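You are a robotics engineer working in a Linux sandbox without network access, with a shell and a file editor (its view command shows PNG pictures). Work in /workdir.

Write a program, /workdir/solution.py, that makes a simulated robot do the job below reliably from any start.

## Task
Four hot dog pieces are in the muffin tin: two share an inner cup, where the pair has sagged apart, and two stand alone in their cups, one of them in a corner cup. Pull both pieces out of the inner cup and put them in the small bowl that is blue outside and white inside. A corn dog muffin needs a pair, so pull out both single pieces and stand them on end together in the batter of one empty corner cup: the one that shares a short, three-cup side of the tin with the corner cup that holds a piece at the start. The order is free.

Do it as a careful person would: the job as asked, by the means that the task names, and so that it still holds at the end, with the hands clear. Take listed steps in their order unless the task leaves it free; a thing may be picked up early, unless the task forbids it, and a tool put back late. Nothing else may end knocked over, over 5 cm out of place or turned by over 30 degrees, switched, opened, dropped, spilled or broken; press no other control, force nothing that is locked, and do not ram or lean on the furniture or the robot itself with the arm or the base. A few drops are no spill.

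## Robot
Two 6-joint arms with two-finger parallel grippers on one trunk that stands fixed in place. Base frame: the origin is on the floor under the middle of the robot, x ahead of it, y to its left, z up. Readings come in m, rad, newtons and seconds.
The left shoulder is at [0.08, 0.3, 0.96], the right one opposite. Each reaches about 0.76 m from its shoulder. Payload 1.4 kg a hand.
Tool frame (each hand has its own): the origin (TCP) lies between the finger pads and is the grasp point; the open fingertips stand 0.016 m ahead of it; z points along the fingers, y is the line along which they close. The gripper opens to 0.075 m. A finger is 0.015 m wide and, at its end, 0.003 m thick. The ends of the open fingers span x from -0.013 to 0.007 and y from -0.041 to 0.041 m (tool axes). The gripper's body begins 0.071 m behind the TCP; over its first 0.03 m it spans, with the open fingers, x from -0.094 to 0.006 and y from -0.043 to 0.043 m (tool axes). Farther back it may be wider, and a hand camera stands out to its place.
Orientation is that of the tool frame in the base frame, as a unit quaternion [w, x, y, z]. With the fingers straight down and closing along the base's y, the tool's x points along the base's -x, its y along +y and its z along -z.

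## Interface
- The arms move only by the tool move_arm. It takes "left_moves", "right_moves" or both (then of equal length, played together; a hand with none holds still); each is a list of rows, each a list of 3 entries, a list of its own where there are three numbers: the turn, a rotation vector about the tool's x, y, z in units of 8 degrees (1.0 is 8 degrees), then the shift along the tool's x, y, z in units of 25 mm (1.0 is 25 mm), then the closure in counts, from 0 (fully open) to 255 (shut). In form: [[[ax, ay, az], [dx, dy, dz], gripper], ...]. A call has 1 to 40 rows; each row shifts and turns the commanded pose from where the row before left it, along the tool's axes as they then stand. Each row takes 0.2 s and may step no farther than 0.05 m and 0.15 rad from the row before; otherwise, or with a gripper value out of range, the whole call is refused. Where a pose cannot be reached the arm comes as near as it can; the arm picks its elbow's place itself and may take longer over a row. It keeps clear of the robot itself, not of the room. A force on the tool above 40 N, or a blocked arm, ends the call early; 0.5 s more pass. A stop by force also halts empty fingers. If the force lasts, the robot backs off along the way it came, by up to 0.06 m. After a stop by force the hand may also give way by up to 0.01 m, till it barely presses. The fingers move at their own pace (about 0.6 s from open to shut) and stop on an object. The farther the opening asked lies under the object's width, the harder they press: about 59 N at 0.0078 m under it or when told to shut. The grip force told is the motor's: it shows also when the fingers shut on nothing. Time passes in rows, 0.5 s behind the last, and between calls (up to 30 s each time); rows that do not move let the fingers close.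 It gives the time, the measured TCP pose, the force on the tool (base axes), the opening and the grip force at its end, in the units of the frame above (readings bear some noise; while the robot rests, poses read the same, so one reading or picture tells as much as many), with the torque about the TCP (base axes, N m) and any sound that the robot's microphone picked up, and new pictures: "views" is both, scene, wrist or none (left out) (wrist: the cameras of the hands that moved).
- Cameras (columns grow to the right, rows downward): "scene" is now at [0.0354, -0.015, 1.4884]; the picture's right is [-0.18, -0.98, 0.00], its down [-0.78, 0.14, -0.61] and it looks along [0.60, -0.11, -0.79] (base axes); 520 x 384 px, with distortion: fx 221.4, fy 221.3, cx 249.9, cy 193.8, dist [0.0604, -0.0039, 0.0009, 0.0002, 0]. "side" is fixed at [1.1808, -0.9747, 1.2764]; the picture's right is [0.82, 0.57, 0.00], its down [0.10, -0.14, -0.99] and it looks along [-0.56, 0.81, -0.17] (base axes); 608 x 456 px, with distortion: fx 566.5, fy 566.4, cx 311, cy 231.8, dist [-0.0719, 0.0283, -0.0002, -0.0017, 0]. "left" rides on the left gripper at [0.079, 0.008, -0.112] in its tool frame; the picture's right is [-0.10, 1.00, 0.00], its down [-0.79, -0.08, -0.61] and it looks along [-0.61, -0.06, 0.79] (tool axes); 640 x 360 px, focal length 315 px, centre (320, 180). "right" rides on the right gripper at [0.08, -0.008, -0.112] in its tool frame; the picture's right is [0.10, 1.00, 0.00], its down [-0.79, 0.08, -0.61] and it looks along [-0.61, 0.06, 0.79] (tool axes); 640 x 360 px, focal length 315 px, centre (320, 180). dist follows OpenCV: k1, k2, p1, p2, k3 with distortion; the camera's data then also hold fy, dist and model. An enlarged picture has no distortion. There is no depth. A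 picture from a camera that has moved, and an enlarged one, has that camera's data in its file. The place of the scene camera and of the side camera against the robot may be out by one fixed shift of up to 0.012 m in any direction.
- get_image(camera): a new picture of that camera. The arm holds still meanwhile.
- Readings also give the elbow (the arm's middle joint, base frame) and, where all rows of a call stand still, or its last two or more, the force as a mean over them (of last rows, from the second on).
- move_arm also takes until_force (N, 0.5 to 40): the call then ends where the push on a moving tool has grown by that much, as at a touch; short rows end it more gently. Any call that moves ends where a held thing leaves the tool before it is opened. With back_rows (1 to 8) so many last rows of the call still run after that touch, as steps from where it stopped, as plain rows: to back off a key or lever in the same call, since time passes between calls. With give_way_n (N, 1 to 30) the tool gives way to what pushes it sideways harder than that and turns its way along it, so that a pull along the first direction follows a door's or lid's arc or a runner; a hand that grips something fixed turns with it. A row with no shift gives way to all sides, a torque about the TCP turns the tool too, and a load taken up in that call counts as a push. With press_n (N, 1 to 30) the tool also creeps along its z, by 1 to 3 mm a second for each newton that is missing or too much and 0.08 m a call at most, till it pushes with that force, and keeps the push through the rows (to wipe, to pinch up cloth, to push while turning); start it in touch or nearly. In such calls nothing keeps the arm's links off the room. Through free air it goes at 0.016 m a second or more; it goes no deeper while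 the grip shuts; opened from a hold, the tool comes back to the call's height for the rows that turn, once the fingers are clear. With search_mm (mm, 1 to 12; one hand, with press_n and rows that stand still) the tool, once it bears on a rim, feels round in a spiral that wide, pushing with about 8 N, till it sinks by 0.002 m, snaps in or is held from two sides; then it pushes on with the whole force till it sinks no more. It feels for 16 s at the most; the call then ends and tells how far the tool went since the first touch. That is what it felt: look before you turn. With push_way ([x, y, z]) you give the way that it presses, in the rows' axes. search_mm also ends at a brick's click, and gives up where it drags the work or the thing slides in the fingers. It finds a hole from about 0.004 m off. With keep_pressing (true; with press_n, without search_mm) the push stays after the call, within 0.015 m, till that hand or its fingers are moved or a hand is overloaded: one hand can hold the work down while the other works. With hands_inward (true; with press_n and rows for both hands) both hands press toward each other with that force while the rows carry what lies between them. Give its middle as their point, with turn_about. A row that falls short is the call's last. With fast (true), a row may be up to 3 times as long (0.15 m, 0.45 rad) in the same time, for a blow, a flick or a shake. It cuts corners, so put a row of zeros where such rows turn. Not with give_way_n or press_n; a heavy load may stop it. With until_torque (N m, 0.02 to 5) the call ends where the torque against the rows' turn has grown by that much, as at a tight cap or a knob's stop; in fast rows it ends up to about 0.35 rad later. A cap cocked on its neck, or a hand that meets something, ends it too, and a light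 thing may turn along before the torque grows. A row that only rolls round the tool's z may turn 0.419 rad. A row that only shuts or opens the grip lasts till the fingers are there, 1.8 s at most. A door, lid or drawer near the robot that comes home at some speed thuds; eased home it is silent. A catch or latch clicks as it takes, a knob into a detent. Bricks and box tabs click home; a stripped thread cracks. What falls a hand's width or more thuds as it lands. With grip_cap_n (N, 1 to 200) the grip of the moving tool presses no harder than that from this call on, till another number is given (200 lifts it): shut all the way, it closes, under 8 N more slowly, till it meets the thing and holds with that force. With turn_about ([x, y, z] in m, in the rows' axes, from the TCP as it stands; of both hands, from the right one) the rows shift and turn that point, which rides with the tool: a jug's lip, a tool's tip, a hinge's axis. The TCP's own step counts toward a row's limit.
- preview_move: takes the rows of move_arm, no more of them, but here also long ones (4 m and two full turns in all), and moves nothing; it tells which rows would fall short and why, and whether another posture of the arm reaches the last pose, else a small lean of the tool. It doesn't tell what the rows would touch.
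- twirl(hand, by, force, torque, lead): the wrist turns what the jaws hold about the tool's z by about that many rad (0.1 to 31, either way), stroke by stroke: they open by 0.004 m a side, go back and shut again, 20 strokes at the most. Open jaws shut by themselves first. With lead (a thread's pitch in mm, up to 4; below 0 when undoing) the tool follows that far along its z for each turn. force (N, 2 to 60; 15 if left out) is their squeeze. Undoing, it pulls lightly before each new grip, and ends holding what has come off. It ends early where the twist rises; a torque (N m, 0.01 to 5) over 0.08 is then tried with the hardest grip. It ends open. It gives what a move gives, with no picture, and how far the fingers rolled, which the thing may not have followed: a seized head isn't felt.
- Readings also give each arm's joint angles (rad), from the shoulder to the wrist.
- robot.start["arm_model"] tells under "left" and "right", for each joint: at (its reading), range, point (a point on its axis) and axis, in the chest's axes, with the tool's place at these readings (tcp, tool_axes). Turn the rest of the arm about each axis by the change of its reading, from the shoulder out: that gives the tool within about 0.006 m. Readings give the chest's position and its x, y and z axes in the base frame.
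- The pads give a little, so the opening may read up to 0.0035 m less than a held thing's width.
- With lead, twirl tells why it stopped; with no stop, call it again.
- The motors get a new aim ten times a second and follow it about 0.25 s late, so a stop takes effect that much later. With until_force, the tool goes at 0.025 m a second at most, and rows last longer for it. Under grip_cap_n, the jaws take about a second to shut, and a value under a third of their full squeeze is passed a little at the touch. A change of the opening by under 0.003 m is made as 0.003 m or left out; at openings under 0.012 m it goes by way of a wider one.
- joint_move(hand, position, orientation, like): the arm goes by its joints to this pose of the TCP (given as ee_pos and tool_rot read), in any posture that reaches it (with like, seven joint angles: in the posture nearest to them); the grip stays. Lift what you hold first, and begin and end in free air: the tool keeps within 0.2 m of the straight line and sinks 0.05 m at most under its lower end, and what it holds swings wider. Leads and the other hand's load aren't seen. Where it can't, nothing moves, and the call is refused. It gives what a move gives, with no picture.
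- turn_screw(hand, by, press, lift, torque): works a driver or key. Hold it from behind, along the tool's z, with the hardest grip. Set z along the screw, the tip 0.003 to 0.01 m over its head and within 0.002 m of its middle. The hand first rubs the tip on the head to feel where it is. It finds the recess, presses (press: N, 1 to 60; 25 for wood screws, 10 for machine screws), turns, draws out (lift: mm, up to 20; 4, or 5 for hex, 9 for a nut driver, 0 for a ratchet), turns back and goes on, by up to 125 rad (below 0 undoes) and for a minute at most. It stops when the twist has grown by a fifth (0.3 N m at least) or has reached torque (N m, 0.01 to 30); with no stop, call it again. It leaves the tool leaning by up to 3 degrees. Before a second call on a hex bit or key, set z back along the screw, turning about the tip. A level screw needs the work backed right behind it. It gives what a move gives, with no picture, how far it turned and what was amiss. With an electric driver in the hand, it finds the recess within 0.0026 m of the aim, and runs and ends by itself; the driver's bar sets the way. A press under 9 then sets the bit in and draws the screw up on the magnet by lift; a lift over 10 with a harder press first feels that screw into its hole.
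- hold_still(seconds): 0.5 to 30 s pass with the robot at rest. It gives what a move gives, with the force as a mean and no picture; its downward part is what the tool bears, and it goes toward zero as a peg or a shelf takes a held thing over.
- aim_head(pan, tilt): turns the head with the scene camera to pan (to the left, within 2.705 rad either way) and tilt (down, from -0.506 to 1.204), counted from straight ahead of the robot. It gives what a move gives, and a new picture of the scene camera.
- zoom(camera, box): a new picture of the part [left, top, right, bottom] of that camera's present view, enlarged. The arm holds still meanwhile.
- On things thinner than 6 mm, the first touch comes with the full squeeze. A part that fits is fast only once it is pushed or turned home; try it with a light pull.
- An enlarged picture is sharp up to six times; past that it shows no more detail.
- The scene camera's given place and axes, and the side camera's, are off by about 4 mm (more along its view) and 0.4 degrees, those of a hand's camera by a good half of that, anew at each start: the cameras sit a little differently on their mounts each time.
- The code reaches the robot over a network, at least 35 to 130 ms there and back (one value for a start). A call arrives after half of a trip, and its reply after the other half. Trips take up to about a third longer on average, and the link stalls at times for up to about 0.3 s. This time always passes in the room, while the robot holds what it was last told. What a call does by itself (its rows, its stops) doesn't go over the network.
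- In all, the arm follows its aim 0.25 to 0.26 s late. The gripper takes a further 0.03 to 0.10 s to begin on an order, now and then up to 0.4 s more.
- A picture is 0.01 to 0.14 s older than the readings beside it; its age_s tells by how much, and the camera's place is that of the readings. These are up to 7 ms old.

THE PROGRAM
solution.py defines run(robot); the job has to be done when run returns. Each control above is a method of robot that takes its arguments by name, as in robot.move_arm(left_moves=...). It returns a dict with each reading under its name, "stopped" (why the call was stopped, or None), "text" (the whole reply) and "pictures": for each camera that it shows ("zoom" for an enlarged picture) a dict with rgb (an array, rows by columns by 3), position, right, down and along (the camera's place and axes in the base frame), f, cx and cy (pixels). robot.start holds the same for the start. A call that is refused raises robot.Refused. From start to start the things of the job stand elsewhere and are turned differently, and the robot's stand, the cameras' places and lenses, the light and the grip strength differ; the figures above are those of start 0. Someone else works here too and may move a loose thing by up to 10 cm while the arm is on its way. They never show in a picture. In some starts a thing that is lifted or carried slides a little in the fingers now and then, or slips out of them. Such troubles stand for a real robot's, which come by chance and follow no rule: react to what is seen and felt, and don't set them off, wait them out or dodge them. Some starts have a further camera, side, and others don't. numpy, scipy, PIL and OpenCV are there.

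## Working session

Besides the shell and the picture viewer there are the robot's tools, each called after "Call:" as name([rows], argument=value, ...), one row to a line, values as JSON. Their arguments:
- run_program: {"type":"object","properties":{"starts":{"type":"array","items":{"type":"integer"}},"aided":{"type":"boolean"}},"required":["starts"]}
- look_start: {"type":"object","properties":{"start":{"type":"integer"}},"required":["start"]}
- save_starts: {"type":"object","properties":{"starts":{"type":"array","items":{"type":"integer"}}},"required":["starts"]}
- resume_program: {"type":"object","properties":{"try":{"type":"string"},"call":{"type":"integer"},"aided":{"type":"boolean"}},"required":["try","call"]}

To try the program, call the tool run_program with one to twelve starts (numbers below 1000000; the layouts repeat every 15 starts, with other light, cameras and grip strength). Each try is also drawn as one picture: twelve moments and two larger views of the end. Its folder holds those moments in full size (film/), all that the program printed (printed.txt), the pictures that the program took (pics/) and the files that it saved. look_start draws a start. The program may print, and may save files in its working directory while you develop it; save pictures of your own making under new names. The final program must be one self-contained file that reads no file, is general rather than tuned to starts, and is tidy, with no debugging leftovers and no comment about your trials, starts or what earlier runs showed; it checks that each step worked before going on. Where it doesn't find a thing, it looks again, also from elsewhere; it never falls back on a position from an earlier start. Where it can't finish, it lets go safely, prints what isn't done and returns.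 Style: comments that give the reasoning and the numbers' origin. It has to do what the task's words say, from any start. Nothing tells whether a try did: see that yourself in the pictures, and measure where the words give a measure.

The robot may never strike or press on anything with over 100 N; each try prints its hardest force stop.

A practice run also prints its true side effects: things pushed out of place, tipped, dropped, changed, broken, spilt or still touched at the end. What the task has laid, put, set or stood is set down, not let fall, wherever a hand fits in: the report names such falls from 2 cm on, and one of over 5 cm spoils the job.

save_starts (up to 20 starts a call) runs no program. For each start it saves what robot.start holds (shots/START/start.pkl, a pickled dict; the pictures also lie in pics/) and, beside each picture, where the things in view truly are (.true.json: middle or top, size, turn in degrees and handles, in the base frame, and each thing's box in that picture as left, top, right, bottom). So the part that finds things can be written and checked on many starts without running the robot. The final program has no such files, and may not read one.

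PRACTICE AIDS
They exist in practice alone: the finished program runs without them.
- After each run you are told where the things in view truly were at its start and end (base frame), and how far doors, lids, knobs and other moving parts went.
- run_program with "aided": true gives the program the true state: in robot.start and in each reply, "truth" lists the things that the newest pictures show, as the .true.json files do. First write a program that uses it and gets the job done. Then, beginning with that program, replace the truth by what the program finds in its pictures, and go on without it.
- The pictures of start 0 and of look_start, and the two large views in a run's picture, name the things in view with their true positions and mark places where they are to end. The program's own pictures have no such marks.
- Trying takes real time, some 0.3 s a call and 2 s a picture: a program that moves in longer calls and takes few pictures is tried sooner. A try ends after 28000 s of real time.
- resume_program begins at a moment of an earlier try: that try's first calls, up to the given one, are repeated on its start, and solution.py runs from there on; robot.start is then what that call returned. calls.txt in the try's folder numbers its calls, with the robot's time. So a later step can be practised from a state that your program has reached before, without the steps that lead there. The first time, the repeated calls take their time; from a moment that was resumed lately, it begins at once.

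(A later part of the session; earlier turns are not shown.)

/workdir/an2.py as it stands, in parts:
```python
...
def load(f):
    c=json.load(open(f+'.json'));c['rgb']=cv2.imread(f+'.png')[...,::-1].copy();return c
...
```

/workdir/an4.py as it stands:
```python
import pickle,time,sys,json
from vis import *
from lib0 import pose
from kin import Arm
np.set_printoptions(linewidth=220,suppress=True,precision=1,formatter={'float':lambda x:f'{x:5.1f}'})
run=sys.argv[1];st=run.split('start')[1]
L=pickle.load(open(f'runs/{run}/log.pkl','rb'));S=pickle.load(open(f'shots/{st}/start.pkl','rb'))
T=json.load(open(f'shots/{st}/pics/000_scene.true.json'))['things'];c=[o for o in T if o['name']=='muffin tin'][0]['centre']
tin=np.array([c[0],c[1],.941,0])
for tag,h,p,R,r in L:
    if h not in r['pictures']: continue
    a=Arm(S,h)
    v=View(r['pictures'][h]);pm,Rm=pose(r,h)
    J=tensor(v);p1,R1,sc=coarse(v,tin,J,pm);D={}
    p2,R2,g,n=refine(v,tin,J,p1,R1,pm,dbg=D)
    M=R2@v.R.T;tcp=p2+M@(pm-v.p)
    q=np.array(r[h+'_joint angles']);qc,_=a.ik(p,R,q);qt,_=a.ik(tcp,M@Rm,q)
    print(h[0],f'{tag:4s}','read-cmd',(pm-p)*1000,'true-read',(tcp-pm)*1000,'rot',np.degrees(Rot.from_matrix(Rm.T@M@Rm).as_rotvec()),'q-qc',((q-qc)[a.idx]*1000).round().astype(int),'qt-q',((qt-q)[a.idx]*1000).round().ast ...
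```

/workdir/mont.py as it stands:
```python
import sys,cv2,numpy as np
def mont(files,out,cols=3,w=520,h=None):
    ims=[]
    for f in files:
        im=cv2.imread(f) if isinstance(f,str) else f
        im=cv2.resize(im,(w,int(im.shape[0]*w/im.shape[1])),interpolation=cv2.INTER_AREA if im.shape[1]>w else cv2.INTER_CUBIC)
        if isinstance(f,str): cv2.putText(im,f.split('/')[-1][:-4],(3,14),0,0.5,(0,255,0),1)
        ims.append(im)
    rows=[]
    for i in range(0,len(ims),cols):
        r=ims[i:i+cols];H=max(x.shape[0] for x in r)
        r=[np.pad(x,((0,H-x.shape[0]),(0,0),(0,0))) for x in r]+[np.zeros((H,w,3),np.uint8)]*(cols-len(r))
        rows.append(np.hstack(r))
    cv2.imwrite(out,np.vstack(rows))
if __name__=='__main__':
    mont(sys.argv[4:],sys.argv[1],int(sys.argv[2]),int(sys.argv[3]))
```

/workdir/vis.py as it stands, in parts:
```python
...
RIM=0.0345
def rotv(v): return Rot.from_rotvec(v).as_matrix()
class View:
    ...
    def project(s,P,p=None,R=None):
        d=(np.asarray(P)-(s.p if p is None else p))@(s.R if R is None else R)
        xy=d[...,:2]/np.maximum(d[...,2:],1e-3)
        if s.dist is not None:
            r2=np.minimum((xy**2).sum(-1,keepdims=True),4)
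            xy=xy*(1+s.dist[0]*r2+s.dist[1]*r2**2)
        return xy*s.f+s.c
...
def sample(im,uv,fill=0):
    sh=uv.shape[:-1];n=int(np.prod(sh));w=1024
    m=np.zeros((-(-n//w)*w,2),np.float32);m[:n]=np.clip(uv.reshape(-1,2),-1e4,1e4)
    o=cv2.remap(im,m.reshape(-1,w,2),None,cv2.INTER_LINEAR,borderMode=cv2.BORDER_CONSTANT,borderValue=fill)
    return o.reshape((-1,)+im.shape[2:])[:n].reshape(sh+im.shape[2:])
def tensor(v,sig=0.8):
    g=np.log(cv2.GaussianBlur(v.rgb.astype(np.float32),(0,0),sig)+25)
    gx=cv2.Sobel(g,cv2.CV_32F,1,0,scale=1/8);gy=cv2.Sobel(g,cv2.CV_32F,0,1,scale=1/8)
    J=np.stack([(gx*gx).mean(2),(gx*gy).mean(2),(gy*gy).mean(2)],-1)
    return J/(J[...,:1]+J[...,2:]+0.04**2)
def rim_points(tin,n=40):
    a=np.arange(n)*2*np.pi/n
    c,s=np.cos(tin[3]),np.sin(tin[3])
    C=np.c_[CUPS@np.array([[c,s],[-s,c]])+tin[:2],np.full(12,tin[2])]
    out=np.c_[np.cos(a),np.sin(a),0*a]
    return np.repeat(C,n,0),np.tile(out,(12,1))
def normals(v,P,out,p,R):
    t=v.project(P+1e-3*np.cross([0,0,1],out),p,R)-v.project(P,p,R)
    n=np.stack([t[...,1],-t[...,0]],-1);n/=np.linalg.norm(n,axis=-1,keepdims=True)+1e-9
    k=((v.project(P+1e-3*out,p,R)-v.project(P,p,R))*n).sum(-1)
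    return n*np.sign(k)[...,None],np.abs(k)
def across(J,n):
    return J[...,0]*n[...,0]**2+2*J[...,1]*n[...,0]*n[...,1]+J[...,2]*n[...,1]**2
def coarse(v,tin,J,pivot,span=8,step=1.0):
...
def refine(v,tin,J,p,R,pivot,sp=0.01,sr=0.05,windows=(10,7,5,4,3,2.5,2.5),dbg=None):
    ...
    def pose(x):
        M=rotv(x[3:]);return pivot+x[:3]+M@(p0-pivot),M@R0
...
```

```bash
cd /workdir
cat > an5.py <<'E'
import pickle,time,sys,json
from vis import *
from lib0 import pose
from mont import mont
L=pickle.load(open(f'runs/004_start3/log.pkl','rb'))
tin=np.array([.624,.05,.941,0]);ims=[]
L=[x for x in L if x[1] in x[4]['pictures']]
for i in (1,4,21,26):
    tag,h,p,R,r=L[i]
    v=View(r['pictures'][h]);pm,Rm=pose(r,h)
    J=tensor(v);p1,R1,sc=coarse(v,tin,J,pm);D={}
    p2,R2,g,n=refine(v,tin,J,p1,R1,pm,dbg=D)
    im=cv2.resize(v.rgb[:,:,::-1],None,fx=2,fy=2)
    for u,gd in zip(D['uv'],D['good']): cv2.circle(im,tuple(np.clip(u*2+.5,-99,9999).round().astype(int)),2,(0,255,0) if gd else (0,0,255),-1)
    ims.append(im[:400,200:1100])
mont(ims,'my/a.png',2,800)
E
python3 an5.py
```

```text
(no output)
```

View /workdir/my/a.png

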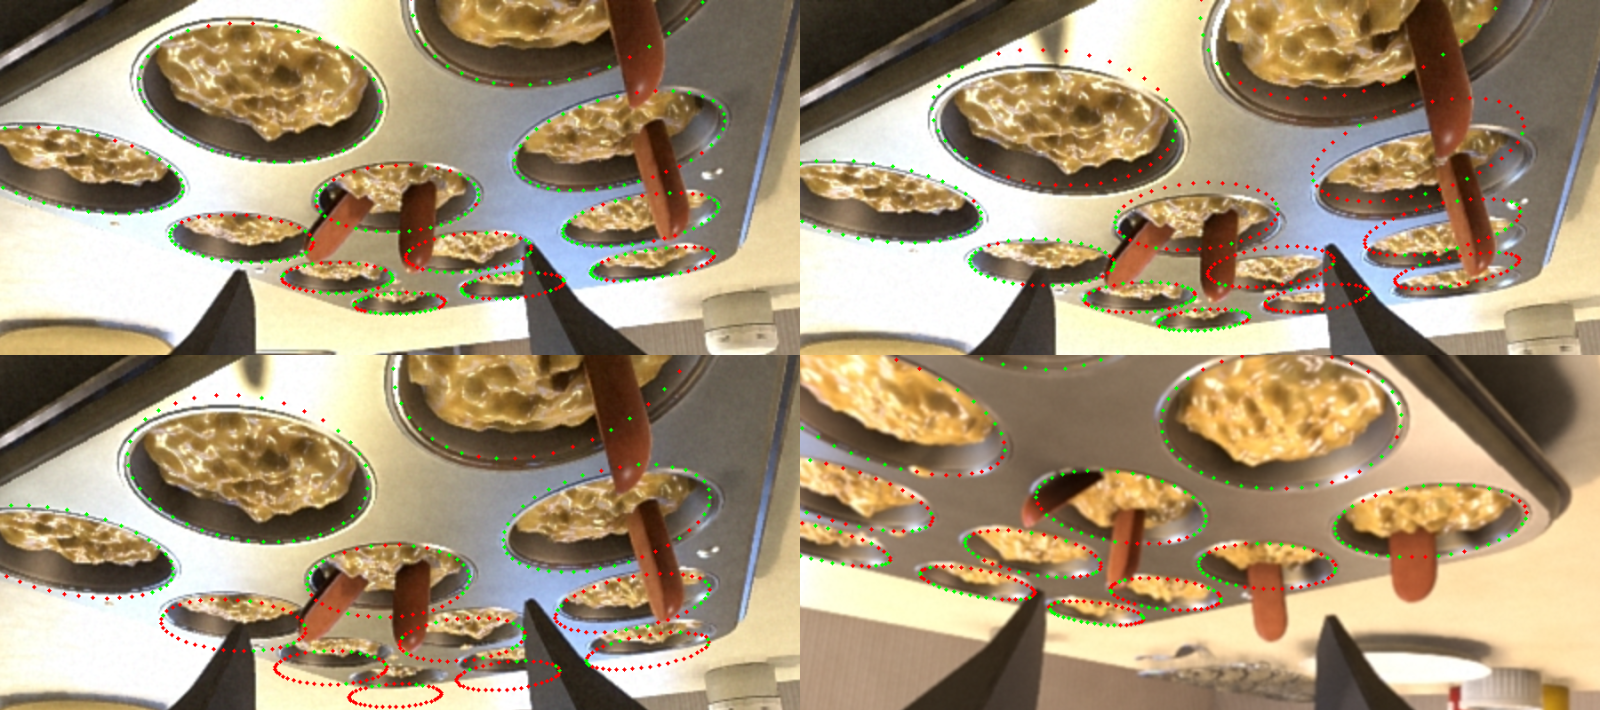

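```bash
cd /workdir; cat >> vis.py <<'E'
def batter_map(v):
    g=np.log(cv2.GaussianBlur(v.rgb.astype(np.float32),(0,0),1.0)+12)
    yel=g[...,1]-g[...,2]-0.5*np.clip(g[...,0]-g[...,1]-0.3,0,None)
    return np.clip(yel,0,0.7).astype(np.float32)
def search(v,tin,J,p,R,pivot,sp=0.008,sr=0.05,n=500,seed=0):
    rng=np.random.default_rng(seed)
    C,out=rim_points(tin,12)
    P=C+RIM*out;Q=C+(RIM+0.0075)*out
    I=(C+0.015*out-[0,0,0.005])
    nrm,_=normals(v,P,out,p,R)
    Y=batter_map(v)
    X=np.stack([P,Q,I])-pivot
    sd=np.r_[[sp]*3,[sr]*3];mean=np.zeros(6);cov=np.diag(sd**2)
    for it,(blur,wy) in enumerate([(4,3),(4,3),(3,3),(3,2),(2,2),(2,1),(1.5,1),(1.2,.5),(1,.5),(1,.3)]):
        Jb=cv2.GaussianBlur(J,(0,0),blur);Yb=cv2.GaussianBlur(Y,(0,0),blur)
        x=rng.multivariate_normal(mean,cov,n*(4 if it==0 else 1))
        M=Rot.from_rotvec(x[:,3:]).as_matrix()
        W=(X.reshape(1,-1,3)-x[:,None,:3])@M+pivot
        uv=v.project(W,p,R).reshape(len(x),3,-1,2)
        w=sample(v.free,uv).min(1)
        e=across(sample(Jb,uv[:,:2]),nrm);y=sample(Yb,uv[:,1:])
        sc=(w*(e[:,0]-e[:,1]+wy*0.5*(y[:,1]-y[:,0]))).sum(1)-0.1*((x/sd)**2).sum(1)
        el=x[np.argsort(-sc)[:n//10]]
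        mean=el.mean(0);cov=np.cov(el.T)*1.3+np.diag((sd*0.02)**2)
    M=rotv(mean[3:])
    return pivot+mean[:3]+M@(p-pivot),M@R,sc.max()
E
sed -i 's/p1,R1,sc=coarse(v,tin,J,pm);D={}/p1,R1,sc=search(v,tin,J,v.p,v.R,pm);D={}/; s/,.q-qc.*,g,n)/,g,n,round(sc))/' an4.py; time python3 an4.py 004_start3 | sed 's/  */ /g' | cut -d' ' -f1,2,7- | awk 'NR%2==1'; python3 an4.py 003_start0 | sed 's/  */ /g'
```

```text
l look 0.3] true-read [ -4.1 9.2 -7.0] rot [ 0.5 1.9 -2.2] 318 461 67
l dn 6.0] true-read [ -3.2 9.0 -6.8] rot [ 0.6 1.8 -2.2] 309 460 66
l dn 5.2] true-read [ -3.2 8.6 -6.7] rot [ 0.5 1.9 -2.2] 307 463 58
l up 1.1] true-read [ -3.1 8.4 -6.8] rot [ 0.5 1.9 -2.2] 274 465 54
l up -0.6] true-read [ -3.2 8.6 -6.8] rot [ 0.5 1.8 -2.2] 295 463 59
l up 0.2] true-read [ -3.4 8.8 -6.5] rot [ 0.5 1.8 -2.2] 303 460 67
l fw 3.5] true-read [ -3.6 8.7 -6.5] rot [ 0.6 1.8 -2.1] 306 446 64
l fw 3.0] true-read [ -3.9 9.8 -7.2] rot [ 0.6 1.9 -2.2] 303 440 65
l bk -6.5] true-read [ -2.8 8.8 -8.3] rot [ 0.6 2.0 -2.2] 300 460 64
l bk -6.0] true-read [ -3.3 8.8 -7.1] rot [ 0.6 1.9 -2.2] 309 462 63
l lf -5.8] true-read [ -4.3 6.5 -7.1] rot [ 0.7 1.9 -2.0] 308 462 62
l rt -5.8] true-read [ -3.1 8.9 -7.4] rot [ 0.6 1.9 -2.1] 303 462 63
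r look 0.9] true-read [ -9.8 1.4 6.1] rot [ 0.0 -2.0 -1.1] 243 425 51
r dn 3.9] true-read [ -8.7 2.7 6.5] rot [ 0.0 -2.2 -1.2] 246 428 52
r dn 3.8] true-read [ -9.0 2.6 6.5] rot [ 0.1 -2.2 -1.1] 269 448 52
r up -2.1] true-read [ -9.0 2.2 6.6] rot [ -0.0 -2.3 -1.2] 272 457 55
r up -1.4] true-read [ -9.0 2.3 6.6] rot [ -0.0 -2.3 -1.1] 256 438 52
r up 1.4] true-read [ -8.5 4.2 6.1] rot [ 0.1 -2.2 -1.1] 234 413 51
r fw 3.5] true-read [ -8.9 3.5 6.7] rot [ 0.1 -2.2 -1.2] 237 407 53
r fw 2.9] true-read [ -9.6 3.8 6.6] rot [ -0.0 -2.3 -1.3] 236 403 51
r bk -9.1] true-read [ -8.3 3.6 5.4] rot [ 0.1 -2.2 -1.1] 251 428 53
r bk -7.6] true-read [ -8.9 3.3 6.1] rot [ -0.0 -2.1 -1.2] 258 435 53
r lf -7.1] true-read [ -8.6 3.0 5.8] rot [ -0.0 -2.1 -1.2] 251 433 54
r rt -7.5] true-read [-10.2 5.2 6.1] rot [ -0.0 -2.2 -1.3] 246 433 54
l look read-cmd [ 2.1 2.4 0.6] true-read [ -6.0 3.9 -3.2] rot [ -0.3 2.0 -0.9] 326 448 67
l look read-cmd [ 0.4 -0.7 -3.9] true-read [ -4.5 0.4 3.4] rot [ -0.1 0.9 -0.9] 346 468 75
l look read-cmd [ -0.7 2.1 0.3] true-read [ -5.2 4.5 -1.7] rot [ -0.2 1.6 -0.9] 249 367 55
l look read-cmd [ -1.1 0.0 2.7] true-read [ -4.2 0.5 -1.8] rot [ -0.0 1.3 -0.7] 268 388 55
l look read-cmd [-27.9 -4.9 3.7] true-read [ -6.1 1.0 -6.6] rot [ 0.1 1.7 -0.8] 230 360 51
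l look read-cmd [-28.9 1.3 -5.3] true-read [ -5.4 2.1 -1.8] rot [ -0.5 1.5 -0.8] 230 379 45
l look read-cmd [-24.1 -2.0 2.3] true-read [ -4.6 -0.0 0.0] rot [ 0.1 1.1 -0.9] 270 480 56
real	0m13.359s
user	0m13.907s
sys	0m0.734s
```

```bash
cd /workdir; mkdir -p src; cat > src/ctl.py <<'E'
import math
import numpy as np
import cv2
from scipy.optimize import least_squares
from scipy.spatial.transform import Rotation

UP = np.array([0.0, 0.0, 1.0])
OPEN = 0.075


def turn(vector):
    return cv2.Rodrigues(np.asarray(vector, float))[0]


def turn_vector(matrix):
    return Rotation.from_matrix(matrix).as_rotvec()


def unit(vector):
    return vector / (np.linalg.norm(vector, axis=-1, keepdims=True) + 1e-12)


def tool_axes(yaw, tilt, roll=0.0):
    down = np.diag([-1.0, 1.0, -1.0])
    return turn([0, 0, yaw]) @ turn([0, -tilt, 0]) @ down @ turn([0, 0, roll])


class Arm:
    JOINTS = [0, 1, 3, 4, 5, 6]

    def __init__(self, start, side):
        model = start["arm_model"][side]
        chest = np.array(start["chest position"])
        self.rest = np.array(model["at"])[self.JOINTS]
        self.points = np.array(model["point"])[self.JOINTS] + chest
        self.axes = unit(np.array(model["axis"])[self.JOINTS])
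        self.tcp = np.array(model["tcp"]) + chest
        self.tool = Rotation.from_matrix(np.array(model["tool_axes"]).T).as_matrix()
        limits = np.array(model["range"])[self.JOINTS]
        self.low, self.high = limits[:, 0] + 0.03, limits[:, 1] - 0.03
        self.low[2] = 0.36

    def chain(self, q):
        R, t, points, axes = np.eye(3), np.zeros(3), [], []
        for point, axis, angle in zip(self.points, self.axes, q - self.rest):
            points.append(R @ point + t)
            axes.append(R @ axis)
            R = R @ turn(axis * angle)
            t = points[-1] - R @ point
        return R @ self.tcp + t, R @ self.tool, np.array(points), np.array(axes)

    def pose(self, q):
        return self.chain(q)[:2]

    def solve(self, p, R, q=None):
        q = np.clip(self.rest if q is None else q, self.low, self.high)
        for _ in range(40):
            here, axes_now, points, axes = self.chain(q)
            error = np.r_[p - here, 0.1 * turn_vector(R @ axes_now.T)]
            J = np.r_[np.cross(axes, here - points).T, 0.1 * axes.T]
            free = np.ones(6)
            for _ in range(2):
                step = np.linalg.solve((J * free).T @ (J * free) + 1e-5 * np.eye(6), (J * free).T @ error)
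                stuck = ((q <= self.low) & (step < 0)) | ((q >= self.high) & (step > 0))
                if not stuck.any():
                    break
                free[stuck] = 0
            size = np.abs(step).max()
            if size < 2e-4:
                break
            q = np.clip(q + step * min(1.0, 0.4 / size), self.low, self.high)
        return q, float(np.linalg.norm(error))


class Hand:
    def __init__(self, robot, side):
        self.robot, self.side, self.arm = robot, side, Arm(robot.start, side)
        self.shift, self.twist = np.zeros(3), np.eye(3)
        self.closure = 0
        self.read(robot.start)
        self.aim = self.arm.pose(self.q)
        self.lag = np.c_[np.zeros(6), [0.003, 0.012, 0.012, 0.008, 0.007, 0.007]]
        self.lag_cov = np.tile(np.diag([0.006 ** 2, 0.003 ** 2]), (6, 1, 1))
        self.way = np.zeros(6)

    def read(self, reply):
        self.reply = reply
        self.q = np.array(reply[self.side + "_joint angles"])[Arm.JOINTS]
        w, x, y, z = reply[self.side + "_tool_rot"]
        self.read_p = np.array(reply[self.side + "_ee_pos"])
        self.read_R = Rotation.from_quat([x, y, z, w]).as_matrix()
        self.width = reply[self.side + "_width"]
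        self.force = np.array(reply[self.side + "_contact_force"])

    @property
    def p(self):
        return self.read_p + self.shift

    @property
    def R(self):
        return self.read_R @ self.twist

    def joints_for(self, p, R, q=None):
        return self.arm.solve(p - self.shift, R @ self.twist.T, self.q if q is None else q)

    def send(self, rows, **options):
        reply = self.robot.move_arm(**{self.side + "_moves": rows}, **options)
        self.read(reply)
        short = any("out of reach" in key for key in reply)
        if reply["stopped"] or short:
            print('STOP', reply['stopped'], [(k, reply[k]) for k in reply if 'out of reach' in k])
            self.aim = self.read_p, self.read_R
            self.way[:] = 0
        return not (reply["stopped"] or short)

    def row_to(self, p, R):
        p0, R0 = self.aim
        spin = turn_vector(R0.T @ R)
        n = int(max(np.linalg.norm(p - p0) / 0.045, np.linalg.norm(spin) / 0.14)) + 1
        rows = [[(np.degrees(spin / n) / 8).tolist(), ((R0 @ turn(spin * i / n)).T @ (p - p0) / n / 0.025).tolist(), self.closure] for i in range(n)]
        self.aim = p, R
        return rows

    def follow(self, path, **options):
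        rows, anchor, q0 = [], self.q.copy(), self.q.copy()
        for q in path:
            moving = np.abs(q - anchor) > 0.0015
            self.way[moving] = np.sign(q - anchor)[moving]
            anchor[moving] = q[moving]
            lead = q + self.lag[:, 0] + self.way * self.lag[:, 1]
            lead = np.clip(lead, self.arm.low - 0.025, self.arm.high + 0.025)
            rows += self.row_to(*self.arm.pose(lead))
        for i in range(0, len(rows), 40):
            if not self.send(rows[i:i + 40], **options):
                return False
        for j in np.nonzero((self.q - q0) * self.way > 0.003)[0]:
            h = np.array([1.0, self.way[j]])
            cov = self.lag_cov[j] + np.diag([0.002 ** 2, 0.0005 ** 2])
            gain = cov @ h / (h @ cov @ h + 0.003 ** 2)
            self.lag[j] += gain * np.clip(lead[j] - self.q[j] - h @ self.lag[j], -0.01, 0.01)
            self.lag_cov[j] = cov - np.outer(gain, h @ cov)
        return True

    def move(self, *poses, step=0.03, **options):
        path, q, p0, R0 = [], self.q, self.p, self.R
        for p, R in poses:
            spin = turn_vector(R0.T @ R)
            n = int(max(np.linalg.norm(p - p0) / step, np.linalg.norm(spin) / min(0.12, 6 * step))) + 1
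            for s in np.arange(1, n + 1) / n:
                q, _ = self.joints_for(p0 + s * (p - p0), R0 @ turn(s * spin), q)
                path.append(q)
            p0, R0 = p, R
        ok = self.follow(path, **options)
        print(' ', self.side, 'move', np.round(p, 4), 'err', ((self.p - p) * 1000).round(1), np.degrees(turn_vector(self.R @ R.T)).round(1), 'qerr', ((self.q - q) * 1000).round().astype(int), 'F', self.force, 'w', self.width)
        return ok

    def settle(self, p, R, within=0.0015, tries=3):
        for _ in range(tries):
            if np.linalg.norm(self.p - p) < within or not self.move((p, R)):
                break
        return np.linalg.norm(self.p - p)

    def jaws(self, width, rows=1, **options):
        self.closure = int(round(255 * (1 - np.clip(width / OPEN, 0, 1))))
        self.send([[[0, 0, 0], [0, 0, 0], self.closure]] * rows, **options)
        print(' ', self.side, 'jaws', width, '->', self.width, self.reply[self.side + '_grasp_force'], self.force, self.reply['t'])
E
cat > t1.py <<'E'
def tr(r,n='hot dog piece'):
    for o in r.get('truth',[]):
        if o['name'] in(n,): print('      ',o['centre'],o['size'][2],'yaw',o['yaw'],'tilt',o['tilt'],o['foot_top_z'])
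def calib(H,tin):
    r=H.robot.get_image(camera=H.side);v=View(r['pictures'][H.side]);J=tensor(v)
    M0=H.R@H.read_R.T
    p0=H.p+M0@(v.p-H.read_p);R0=M0@v.R
    p1,R1,sc=search(v,tin,J,p0,R0,H.p)
    p2,R2,g,n=refine(v,tin,J,p1,R1,H.p)
    M=R2@v.R.T
    H.shift=p2+M@(H.read_p-v.p)-H.read_p;H.twist=H.read_R.T@M@H.read_R
    print('calib',(H.shift*1000).round(1),np.degrees(turn_vector(H.twist)).round(1),g,n)
    return r
def side(robot,P,half=45):
    v=View(robot.start['pictures']['side']);u=v.project(P)
    r=robot.zoom(camera='side',box=[int(u[0]-half*4/3),int(u[1]-half),int(u[0]+half*4/3),int(u[1]+half)]);return r
G=np.array([-.003,0,.006])
def run(robot):
    T=robot.start['truth'];c=[o for o in T if o['name']=='muffin tin'][0]['centre'];tin=np.array([c[0],c[1],.941,0]);d=np.radians
    H=Hand(robot,'left')
    H.move((np.array([H.p[0]-.02,H.p[1],max(H.p[2],.99)]),H.R),(np.array([.38,.3,1.05]),tool_axes(0,d(25))))
    def pose(x,y,z,t,yaw=None,roll=0):
        g=np.array([tin[0]+x,tin[1]+y,z]);R=tool_axes(np.arctan2(g[1]-.3,g[0]-.06) if yaw is None else yaw,d(t),roll)
        return g-R@G,R
    H.move(pose(-.16,.05,1.05,35));calib(H,tin)
    for k,(x,y,z,t,gy) in enumerate([(-.117,.100,.957,38,.010),(-.033,.104,.966,40,-.010)]):
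        H.jaws(.04)
        H.move(pose(x-.02,y,z+.04,t));calib(H,tin)
        H.move(pose(x,y,z+.02,t),pose(x,y,z,t),step=.01);H.settle(*pose(x,y,z,t));r=calib(H,tin);H.settle(*pose(x,y,z,t));tr(r)
        H.jaws(0,grip_cap_n=5,views='wrist');tr(H.reply)
        H.jaws(0,rows=3)
        side(robot,H.p)
        for dz in (.01,.02,.05):
            H.move(pose(x,y,z+dz,t),step=.005,views='wrist');tr(H.reply)
        side(robot,H.p)
        gx=-.126+gy*.6;gy=-.087+gy*.8
        H.move(pose(gx,gy,z+.05,t));r=calib(H,tin);tr(r)
        H.settle(*pose(gx,gy,z+.05,t))
        for dz in (.02,.01,.001):
            H.move(pose(gx,gy,z+dz,t),step=.005,views='wrist');tr(H.reply)
        side(robot,H.p)
        H.jaws(.016,views='wrist');tr(H.reply)
        H.move(pose(gx,gy,z+.04,t),step=.005,views='wrist');tr(H.reply)
        robot.hold_still(seconds=10)
        tr(side(robot,H.p))
    for k,(x,y,z,t) in enumerate([(-.036,.010,.961,42),(-.047,-.028,.956,45)]):
        H.jaws(.035 if k==0 else .06)
        H.move(pose(x-.02,y,z+.04,t));calib(H,tin)
        H.move(pose(x,y,z+.02,t),pose(x,y,z,t),step=.01);H.settle(*pose(x,y,z,t));r=calib(H,tin);H.settle(*pose(x,y,z,t));tr(r)
        H.jaws(0,grip_cap_n=5,views='wrist');tr(H.reply)
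        H.jaws(0,rows=3)
        side(robot,H.p)
        H.move(pose(x,y,z+.07,t),step=.005,views='wrist');tr(H.reply)
        b=np.array([o for o in T if o['name']=='cereal bowl'][0]['centre'])-tin[:3]
        H.move(pose(b[0],b[1],1.04,58),views='both');tr(H.reply)
        H.move(pose(b[0],b[1],.965,55),step=.01,views='both');tr(H.reply)
        side(robot,H.p)
        H.jaws(.03,views='both');tr(H.reply)
        H.move(pose(b[0],b[1],1.04,58),views='both');tr(H.reply)
E
cat src/ctl.py vis.py t1.py > solution.py
```

```text
(no output)
```

Call:
run_program(starts=[3], aided=true)

```text
start 3: the program ran to its end; ended at 129 s after 92 calls; force stops 0; side effects: none; picture: runs/005_start3/film.png
truly, at the start (base frame, m): hot dog piece middle [0.588, 0.059, 0.943], turned 8.0 degrees; cereal bowl middle [0.464, -0.208, 0.944], turned -2.0 degrees; hot dog piece middle [0.578, 0.023, 0.942], turned 174.0 degrees; hot dog piece middle [0.507, 0.149, 0.941], turned 0.0 degrees; near row first muffin cup top [0.498, -0.037, 0.912], turned 0.0 degrees; hot dog piece middle [0.591, 0.151, 0.945], turned -14.0 degrees; muffin tin middle [0.624, 0.05, 0.925], turned 0.0 degrees
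truly, at the end (base frame, m): hot dog piece middle [0.476, -0.2, 0.923], turned 24.0 degrees; cereal bowl middle [0.464, -0.208, 0.944], turned -2.0 degrees; hot dog piece middle [0.446, -0.213, 0.923], turned 64.0 degrees; hot dog piece middle [0.503, -0.033, 0.944], turned -36.0 degrees; near row first muffin cup top [0.498, -0.037, 0.912], turned 0.0 degrees; hot dog piece middle [0.588, 0.153, 0.944], turned -12.0 degrees; muffin tin middle [0.624, 0.05, 0.925], turned 0.0 degrees; mixing bowl middle [0.792, -0.477, 0.966], turned 180.0 degrees
.023, 0.942] 0.049 yaw 174.0 tilt 45 [0.92, 0.963]
       [0.503, -0.033, 0.944] 0.055 yaw -36.0 tilt 4 [0.916, 0.972]
       [0.588, 0.153, 0.944] 0.063 yaw -12.0 tilt 20 [0.911, 0.978]
  left jaws 0 -> 0.0066 49.6 [-0.5  0.5 -0.3] 116.2
       [0.471, -0.198, 0.923] 0.058 yaw 20.0 tilt 90 [0.918, 0.927]
       [0.575, 0.026, 0.94] 0.049 yaw 148.0 tilt 11 [0.914, 0.966]
       [0.503, -0.033, 0.944] 0.055 yaw -36.0 tilt 4 [0.916, 0.972]
       [0.588, 0.153, 0.944] 0.063 yaw -12.0 tilt 20 [0.911, 0.978]
  left jaws 0 -> 0.0059 46.5 [-0.4  0.1  0.8] 117.3
  left move [0.5714 0.025  1.0281] err [ 0.4  1.2 -0.4] [0.3 0.2 0. ] qerr [ -1   8 -16  13   2  -4] F [-13.7   8.   -6.2] w 0.0059
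       [0.471, -0.198, 0.923] 0.058 yaw 20.0 tilt 90 [0.918, 0.927]
       [0.571, 0.026, 1.011] 0.049 yaw 147.0 tilt 12 [0.985, 1.037]
       [0.503, -0.033, 0.944] 0.055 yaw -36.0 tilt 4 [0.916, 0.972]
       [0.588, 0.153, 0.944] 0.063 yaw -12.0 tilt 20 [0.911, 0.978]
  left move [ 0.4598 -0.2028  1.0406] err [-0.8  2.6  0.2] [ 0.   0.5 -0. ] qerr [ -2 -10  13   5  -4   3] F [-0.3 -0.6  0.4] w 0.0059
       [0.471, -0.198, 0.923] 0.058 yaw 20.0 tilt 90 [0.918, 0.927]
       [0.464, -0.203, 1.017] 0.049 yaw 124.0 tilt 7 [0.992, 1.042]
       [0.503, -0.033, 0.944] 0.055 yaw -36.0 tilt 4 [0.916, 0.972]
       [0.588, 0.153, 0.944] 0.063 yaw -12.0 tilt 20 [0.911, 0.978]
  left move [ 0.4599 -0.2028  0.966 ] err [ 0.1 -2.   8.4] [-1.  -0.5 -0. ] qerr [ 1 -6 -7 -5 -1  5] F [ 1.4 -2.   3.7] w 0.0059
       [0.473, -0.2, 0.923] 0.058 yaw 20.0 tilt 90 [0.917, 0.929]
       [0.466, -0.206, 0.951] 0.049 yaw 124.0 tilt 6 [0.926, 0.976]
       [0.503, -0.033, 0.944] 0.055 yaw -36.0 tilt 4 [0.916, 0.972]
       [0.588, 0.153, 0.944] 0.063 yaw -12.0 tilt 20 [0.911, 0.978]
  left jaws 0.03 -> 0.0301 0.1 [ 2.2 -3.3  0.9] 127.1
       [0.474, -0.2, 0.923] 0.058 yaw 21.0 tilt 90 [0.917, 0.928]
       [0.44, -0.212, 0.926] 0.049 yaw 68.0 tilt 81 [0.918, 0.935]
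       [0.503, -0.033, 0.944] 0.055 yaw -36.0 tilt 4 [0.916, 0.972]
       [0.588, 0.153, 0.944] 0.063 yaw -12.0 tilt 20 [0.911, 0.978]
  left move [ 0.4598 -0.2028  1.0406] err [-0.4  0.3  3.2] [-0.6 -0.2 -0.1] qerr [ -1 -15  25 -18  -2   3] F [ 3.5 -4.8  3.2] w 0.0301
       [0.476, -0.2, 0.923] 0.058 yaw 24.0 tilt 90 [0.918, 0.927]
       [0.446, -0.213, 0.923] 0.049 yaw 64.0 tilt 87 [0.918, 0.929]
       [0.503, -0.033, 0.944] 0.055 yaw -36.0 tilt 4 [0.916, 0.972]
       [0.588, 0.153, 0.944] 0.063 yaw -12.0 tilt 20 [0.911, 0.978]
```

```bash
cd /workdir; cat > flt.py <<'E'
import sys,re
prev=set();cur=[]
for l in open(sys.argv[1]):
    if l.startswith('       ['):
        if l not in prev: print(l.rstrip().replace('       ','     >'))
        cur.append(l)
    else:
        if cur: prev=set(cur);cur=[]
        l=re.sub(r'qerr \[[^]]*\]','',l.rstrip());print(re.sub(r' +',' ',l))
E
python3 flt.py runs/005_start3/printed.txt | head -95; P=runs/005_start3/pics; python3 mont.py my/a.png 4 420 $P/*zoom.png
```

```text
 left move [0.38 0.3 1.05] err [0. 0.3 0.9] [-0. -0.1 0.2] F [3.3 0.1 3.7] w 0.0749
 left move [0.4587 0.1026 1.0532] err [-0.2 -1.9 0.4] [-0.1 0. 0. ] F [-5.3 3.6 -3.2] w 0.0749
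calib [-4.6 8.6 -3.8] [ 0.6 1.9 -2.3] 326 465
 left jaws 0.04 -> 0.0399 0.1 [-3.6 1.8 -3.4] 5.1
 left move [0.4813 0.152 0.9999] err [-0.2 2.6 -3.4] [0.2 0.1 0.2] F [ 0.1 -1.5 0.1] w 0.0399
calib [-5.4 5.7 -5.5] [ 0.8 1.7 -2. ] 283 480
 left move [0.5013 0.1519 0.9599] err [-0.9 -0.2 0.9] [-0.2 0.2 0.1] F [ 0. -0.2 3.6] w 0.0399
calib [-4.7 6.3 -5.2] [ 0.7 1.6 -2.1] 235 470
     >[0.588, 0.059, 0.943] 0.058 yaw 8.0 tilt 6 [0.913, 0.973]
     >[0.578, 0.023, 0.942] 0.049 yaw 174.0 tilt 45 [0.92, 0.963]
     >[0.507, 0.149, 0.941] 0.055 yaw 0.0 tilt 5 [0.913, 0.968]
     >[0.591, 0.151, 0.945] 0.063 yaw -14.0 tilt 10 [0.913, 0.978]
 left jaws 0 -> 0.0088 3.9 [-2. -0.1 0.6] 11.6
     >[0.506, 0.147, 0.941] 0.055 yaw -18.0 tilt 4 [0.913, 0.969]
 left jaws 0 -> 0.0088 3.9 [-0.7 0.2 1.5] 12.8
 left move [0.5013 0.1519 0.9699] err [-0.9 1.3 -2.4] [0.5 0.2 0.2] F [-0.9 0.4 -2.6] w 0.0088
     >[0.506, 0.149, 0.949] 0.055 yaw -18.0 tilt 4 [0.921, 0.977]
 left move [0.5013 0.1519 0.9799] err [0.2 0.8 0.6] [ 0.2 0.3 -0.1] F [-0.9 -0.3 -2.4] w 0.0088
     >[0.507, 0.148, 0.962] 0.055 yaw -18.0 tilt 4 [0.934, 0.99]
 left move [0.5013 0.1519 1.0099] err [ 0.6 0.3 -1.5] [-0.1 -0. 0.2] F [-1. 0.2 -2.6] w 0.0088
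     >[0.507, 0.148, 0.99] 0.055 yaw -18.0 tilt 4 [0.962, 1.018]
 left move [ 0.4991 -0.0254 1.0099] err [1.3 1.1 0.8] [-0. -0.3 0.2] F [-10.3 8.3 -5.3] w 0.0088
calib [-2. 10.5 -7.1] [ 0.5 2.2 -1.8] 207 280
     >[0.507, -0.027, 0.99] 0.055 yaw -36.0 tilt 4 [0.962, 1.018]
 left move [ 0.4991 -0.0254 1.0099] err [ 1.1 1.8 -3.6] [0.1 0.2 0. ] F [ 6.9 -4.2 2.2] w 0.0088
 left move [ 0.4991 -0.0254 1.0099] err [0. 0.1 3.6] [-0. -0.1 -0.2] F [-3.5 3.3 -4.1] w 0.0088
 left move [ 0.4991 -0.0254 1.0099] err [ 0. -0.4 0.5] [-0. -0.1 -0.2] F [ 8.7 -6.7 5. ] w 0.0088
 left move [ 0.4991 -0.0254 0.9799] err [-0.5 -0.6 -2.7] [ 0.3 0.3 -0.3] F [ 5.2 -4.1 1.9] w 0.0088
     >[0.503, -0.032, 0.957] 0.055 yaw -36.0 tilt 4 [0.93, 0.985]
 left move [ 0.4991 -0.0254 0.9699] err [-0.5 -0.3 0.4] [ 0.2 0.2 -0.2] F [ 6.7 -4.6 1.9] w 0.0088
     >[0.503, -0.032, 0.95] 0.055 yaw -36.0 tilt 4 [0.922, 0.978]
 left move [ 0.4991 -0.0254 0.9609] err [-0.5 -0.8 1.9] [ 0. 0. -0.2] F [-1. 0. 0.2] w 0.0088
     >[0.503, -0.033, 0.943] 0.055 yaw -36.0 tilt 4 [0.915, 0.971]
 left jaws 0.016 -> 0.0157 0.1 [ 1.3 -1.6 -0.9] 26.5
     >[0.503, -0.033, 0.944] 0.055 yaw -36.0 tilt 4 [0.916, 0.972]
 left move [ 0.4991 -0.0254 0.9999] err [ 0.8 -2.1 -0. ] [-0.3 -0.4 -0.3] F [-3.4 3.3 -3.1] w 0.0157
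 left jaws 0.04 -> 0.0395 0.1 [-0.4 -0.3 0.7] 41.1
 left move [0.5651 0.1557 1.0087] err [-0.8 1.3 -1.2] [0.2 0.2 0.2] F [11.3 -3. 4.1] w 0.0395
calib [-4.6 8.1 -6.8] [ 0.9 2.1 -1.9] 278 384
 left move [0.5851 0.1556 0.9687] err [-0.3 -2.5 4.7] [-0.1 -0.4 -0.3] F [ 6.3 -2.4 1.5] w 0.0395
 left move [0.5851 0.1556 0.9687] err [-0.6 -1. 1. ] [-0.2 -0.2 -0.2] F [ 0.6 -0.9 2.1] w 0.0395
 left move [0.5851 0.1556 0.9687] err [ 1. -1.4 1.5] [-0.1 -0.3 -0.2] F [-7.7 2.8 -2.9] w 0.0395
 left move [0.5851 0.1556 0.9687] err [-0.8 -0.7 -1.9] [-0. 0.1 -0.2] F [ 6. -2.5 1.4] w 0.0395
calib [-5.6 6.6 -6.1] [ 1.1 2. -1.8] 209 376
 left move [0.5851 0.1556 0.9687] err [-2.2 -1.1 -0.5] [-0. 0.2 -0.2] F [-4.8 1.3 -1.7] w 0.0395
 left move [0.5851 0.1556 0.9687] err [-0.6 -1.5 2.1] [-0.1 -0.2 -0.1] F [-3.3 0.7 -2.7] w 0.0395
 left move [0.5851 0.1556 0.9687] err [-0.5 -1.2 1.9] [-0.1 -0.1 -0.1] F [-5.6 1.5 -1.3] w 0.0395
 left jaws 0 -> 0.008 3.4 [-3.1 1. -0.4] 53.1
     >[0.59, 0.149, 0.945] 0.063 yaw -11.0 tilt 10 [0.912, 0.978]
 left jaws 0 -> 0.008 3.0 [-3.7 1.8 -0.8] 54.2
STOP stopped in row 2 (left hand): the held thing left the tool; the commanded pose is now the measured one []
 left move [0.5851 0.1556 0.9787] err [ 0.3 -0.9 1.3] [-0.1 -0. -0. ] F [-0.1 0.8 0.9] w 0.0
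     >[0.588, 0.153, 0.944] 0.063 yaw -12.0 tilt 20 [0.911, 0.978]
 left move [0.5851 0.1556 0.9887] err [-0.1 -0.4 0.3] [-0.1 -0. -0.1] F [-5.9 1.5 -2.5] w 0.0
 left move [0.5851 0.1556 1.0187] err [-1. 0.2 1.9] [-0.2 -0.1 -0.2] F [-9.4 3.2 -6.3] w 0.0
 left move [ 0.4872 -0.0412 1.0187] err [-1.1 -2.1 1.5] [-0.2 0. -0.3] F [ 2.9 -2.8 1.5] w 0.0
calib [-2.4 10.5 -7.6] [ 0.6 2.4 -2. ] 187 239
 left move [ 0.4872 -0.0412 1.0187] err [-0.1 1.7 -2.3] [0.2 0.3 0.1] F [ 7.2 -4.9 3.7] w 0.0
 left move [ 0.4872 -0.0412 1.0187] err [-0.7 1.4 -4.7] [0.3 0.5 0. ] F [-2.6 2.9 -2.6] w 0.0
 left move [ 0.4872 -0.0412 1.0187] err [-0.7 1.3 -4.7] [0.3 0.5 0. ] F [-2.4 3.4 -2.3] w 0.0
 left move [ 0.4872 -0.0412 0.9887] err [-0.7 0.2 -0.6] [0.2 0.2 0. ] F [ 8. -6. 3.4] w 0.0
 left move [ 0.4872 -0.0412 0.9787] err [0.5 0.7 0.7] [-0.1 -0. 0. ] F [10.2 -7.6 3. ] w 0.0
 left move [ 0.4872 -0.0412 0.9697] err [0.4 0.1 0.4] [-0.2 -0.3 -0.1] F [ 4.6 -3.7 1.4] w 0.0
 left jaws 0.016 -> 0.0161 0.0 [ 3. -3.4 1. ] 68.5
 left move [ 0.4872 -0.0412 1.0087] err [ 0.1 0.4 -0. ] [-0.2 -0.3 -0.1] F [-7.7 6.3 -3.6] w 0.0161
 left jaws 0.035 -> 0.035 0.0 [ 0.4 0.5 -0.6] 82.6
 left move [0.5624 0.0627 1.0035] err [ 2.2 -1.5 0.1] [-0. 0.1 0. ] F [-11.1 6.4 -4.6] w 0.035
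calib [-3.7 9.2 -7.2] [ 1.1 2. -1.8] 261 368
 left move [0.5823 0.0626 0.9635] err [ 0.1 -1. 1.2] [-0.1 -0.1 -0.4] F [ 8.3 -3.8 2.5] w 0.035
 left move [0.5823 0.0626 0.9635] err [-0.8 -0.5 -1. ] [-0.2 -0.1 -0.3] F [ 6.1 -4.4 1.2] w 0.035
calib [-3.8 7.8 -8.5] [ 1. 2.1 -1.6] 216 383
 left move [0.5823 0.0626 0.9635] err [-1.1 0.3 2.5] [ 0.1 0.2 -0.2] F [-2.5 1.1 -2.2] w 0.035
 left move [0.5823 0.0626 0.9635] err [ 0.1 -0. 2.9] [ 0. -0.1 -0.2] F [-3.3 0. -1.4] w 0.035
 left move [0.5823 0.0626 0.9635] err [ 1. -1. 1.5] [-0.2 -0.4 -0.1] F [-1.8 1.6 -1.5] w 0.035
 left jaws 0 -> 0.0077 19.9 [-1.5 0.6 -0.1] 92.6
     >[0.585, 0.058, 0.944] 0.058 yaw -22.0 tilt 7 [0.914, 0.974]
 left jaws 0 -> 0.0077 19.2 [-2.2 0.2 -1. ] 93.7
 left move [0.5823 0.0626 1.0335] err [0.2 1.1 1. ] [-0.2 -0.3 0. ] F [-2.5 1.1 -2.4] w 0.0077
     >[0.584, 0.059, 1.013] 0.058 yaw -22.0 tilt 7 [0.983, 1.043]
 left move [ 0.4598 -0.2028 1.0406] err [-1.9 -1.3 1.3] [-0.1 0.4 -0.4] F [0.9 0. 1.1] w 0.0077
     >[0.467, -0.21, 1.014] 0.058 yaw -49.0 tilt 22 [0.984, 1.045]
 left move [ 0.4599 -0.2028 0.966 ] err [ 1.4 -1.3 9.3] [-1. -0.6 -0.1] F [1. 0. 2.4] w 0.0077
     >[0.468, -0.21, 0.948] 0.058 yaw -49.0 tilt 20 [0.918, 0.979]
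 left jaws 0.03 -> 0.0297 0.1 [ 1.2 -1.8 0.9] 103.5
     >[0.473, -0.206, 0.947] 0.058 yaw -42.0 tilt 24 [0.917, 0.978]
 left move [ 0.4598 -0.2028 1.0406] err [1. 1.1 3.7] [-0.3 -0.3 -0.1] F [ 3.4 -4.7 2.8] w 0.0297
     >[0.471, -0.198, 0.923] 0.058 yaw 20.0 tilt 90 [0.918, 0.927]
 left jaws 0.06 -> 0.0595 0.1 [ 2.2 -2.8 1.5] 106.3
 left move [0.5514 0.0251 0.9981] err [-1.7 2.6 -2.5] [ 0.5 1. -0.1] F [ 3.1 -2.4 3.2] w 0.0595
calib [-3.4 9. -8.4] [ 0.7 2. -1.8] 250 365
 left move [0.5714 0.025 0.9581] err [-1.3 1.2 3.4] [ 0.1 -0.1 -0.1] F [ 3.2 -2.5 1.8] w 0.0595
 left move [0.5714 0.025 0.9581] err [-0.2 0.2 -0.3] [-0.1 -0.3 -0. ] F [-9.1 5. -1.4] w 0.0595
calib [-3.1 9. -7.6] [ 0.5 1.9 -1.8] 226 367
 left jaws 0 -> 0.0066 49.6 [-0.5 0.5 -0.3] 116.2
     >[0.575, 0.026, 0.94] 0.049 yaw 148.0 tilt 11 [0.914, 0.966]
```

View /workdir/my/a.png

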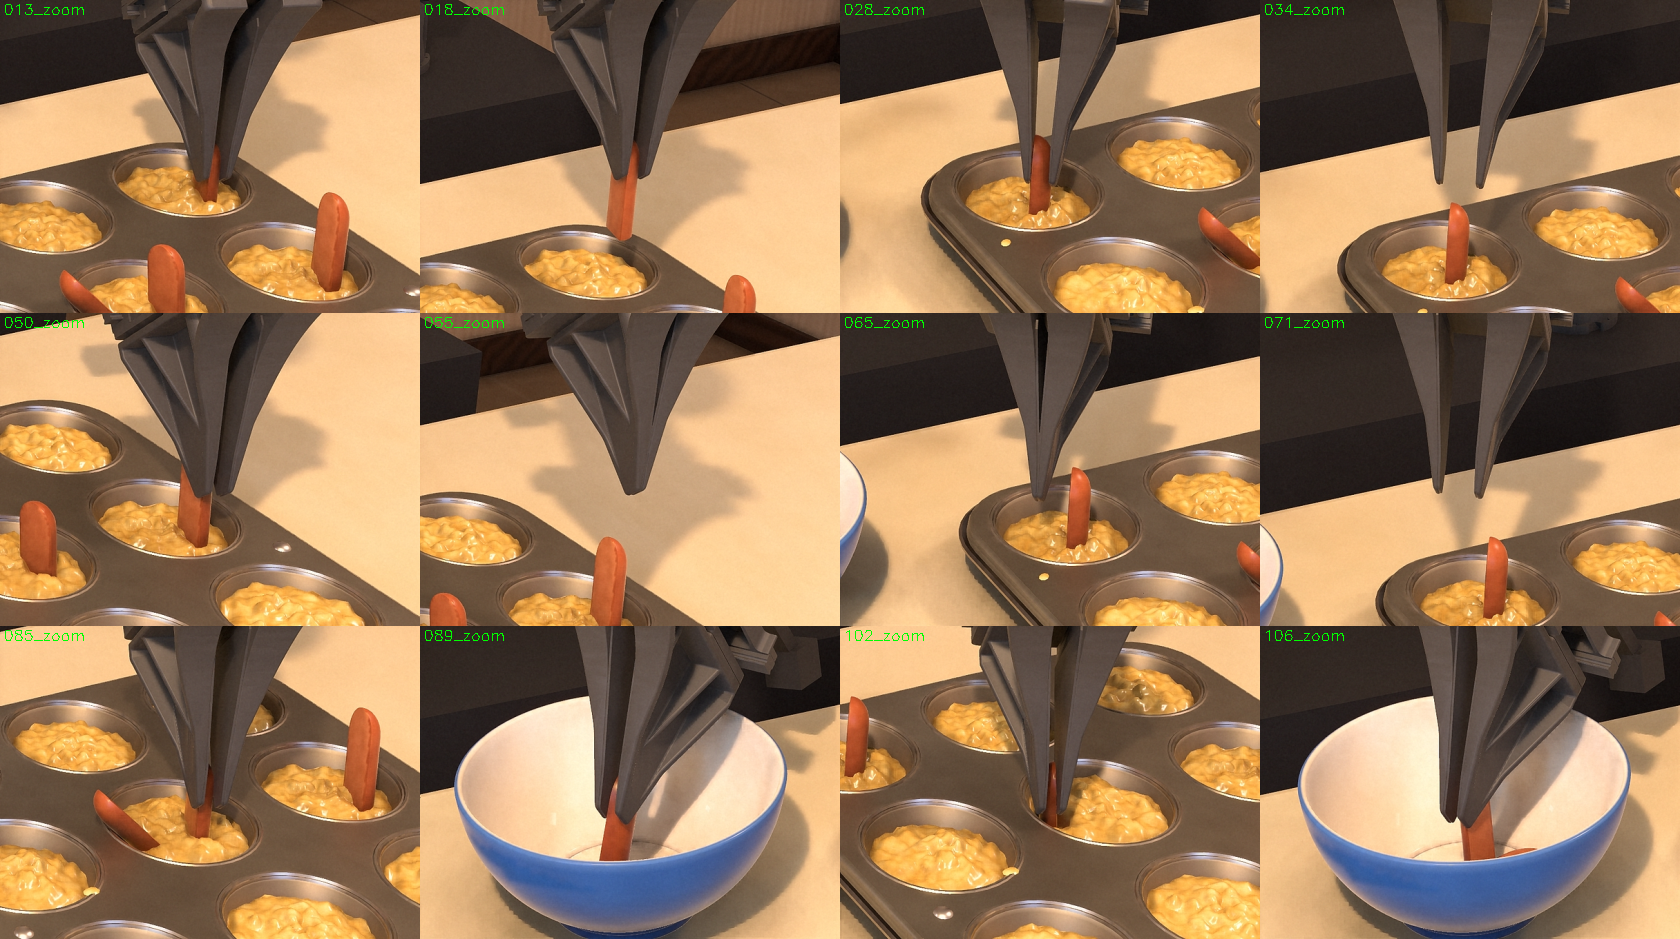

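```bash
cd /workdir
cat > t2.py <<'E'
def run(robot):
    T=robot.start['truth'];c=[o for o in T if o['name']=='muffin tin'][0]['centre'];tin=np.array([c[0],c[1],.941,0]);d=np.radians
    H=Hand(robot,'left')
    H.move((np.array([H.p[0]-.02,H.p[1],max(H.p[2],.99)]),H.R),(np.array([.38,.3,1.05]),tool_axes(0,d(25))))
    def pose(x,y,z,t,yaw=None,roll=0):
        g=np.array([tin[0]+x,tin[1]+y,z]);R=tool_axes(np.arctan2(g[1]-.3,g[0]-.06) if yaw is None else yaw,d(t),roll)
        return g-R@G,R
    H.move(pose(-.16,.05,1.05,35));calib(H,tin)
    x,y,z,t=(-.037,.104,.964,40)
    H.jaws(.04)
    H.move(pose(x-.02,y,z+.04,t));calib(H,tin)
    H.move(pose(x,y,z+.02,t),pose(x,y,z,t),step=.01);H.settle(*pose(x,y,z,t));r=calib(H,tin);H.settle(*pose(x,y,z,t));tr(r)
    side(robot,H.p)
    for cap,w0 in [(5,.04),(5,.035),(5,.06),(5,.02),(5,.02),(6,.015),(6,.015),(7,.025),(7,.035),(10,.035),(10,.02),(10,.04),(5,.035),(5,.035)]:
        H.jaws(w0);print('cap',cap);H.jaws(0,grip_cap_n=cap);H.jaws(0,rows=2)
    side(robot,H.p)
    for w in (.009,.0085,.008,.008,.0075,.007,.006):
        H.jaws(.03,grip_cap_n=200);print('pos');H.jaws(w);H.jaws(w,rows=2)
    for w in (.008,.007,.007,.006):
        H.jaws(.03,grip_cap_n=6);print('pos+cap');H.jaws(w);H.jaws(w,rows=2)
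    H.jaws(.03);H.jaws(0,grip_cap_n=5)
    H.move(pose(x,y,z+.05,t),step=.005,views='wrist');tr(H.reply);side(robot,H.p)
    for dy in (-.1,0,-.1,0):
        H.move(pose(x,y+dy,z+.05,t),views='wrist');tr(H.reply)
E
(cat src/ctl.py vis.py; sed '/^def run/,$d' t1.py; cat t2.py) > solution.py
```

```text
(no output)
```

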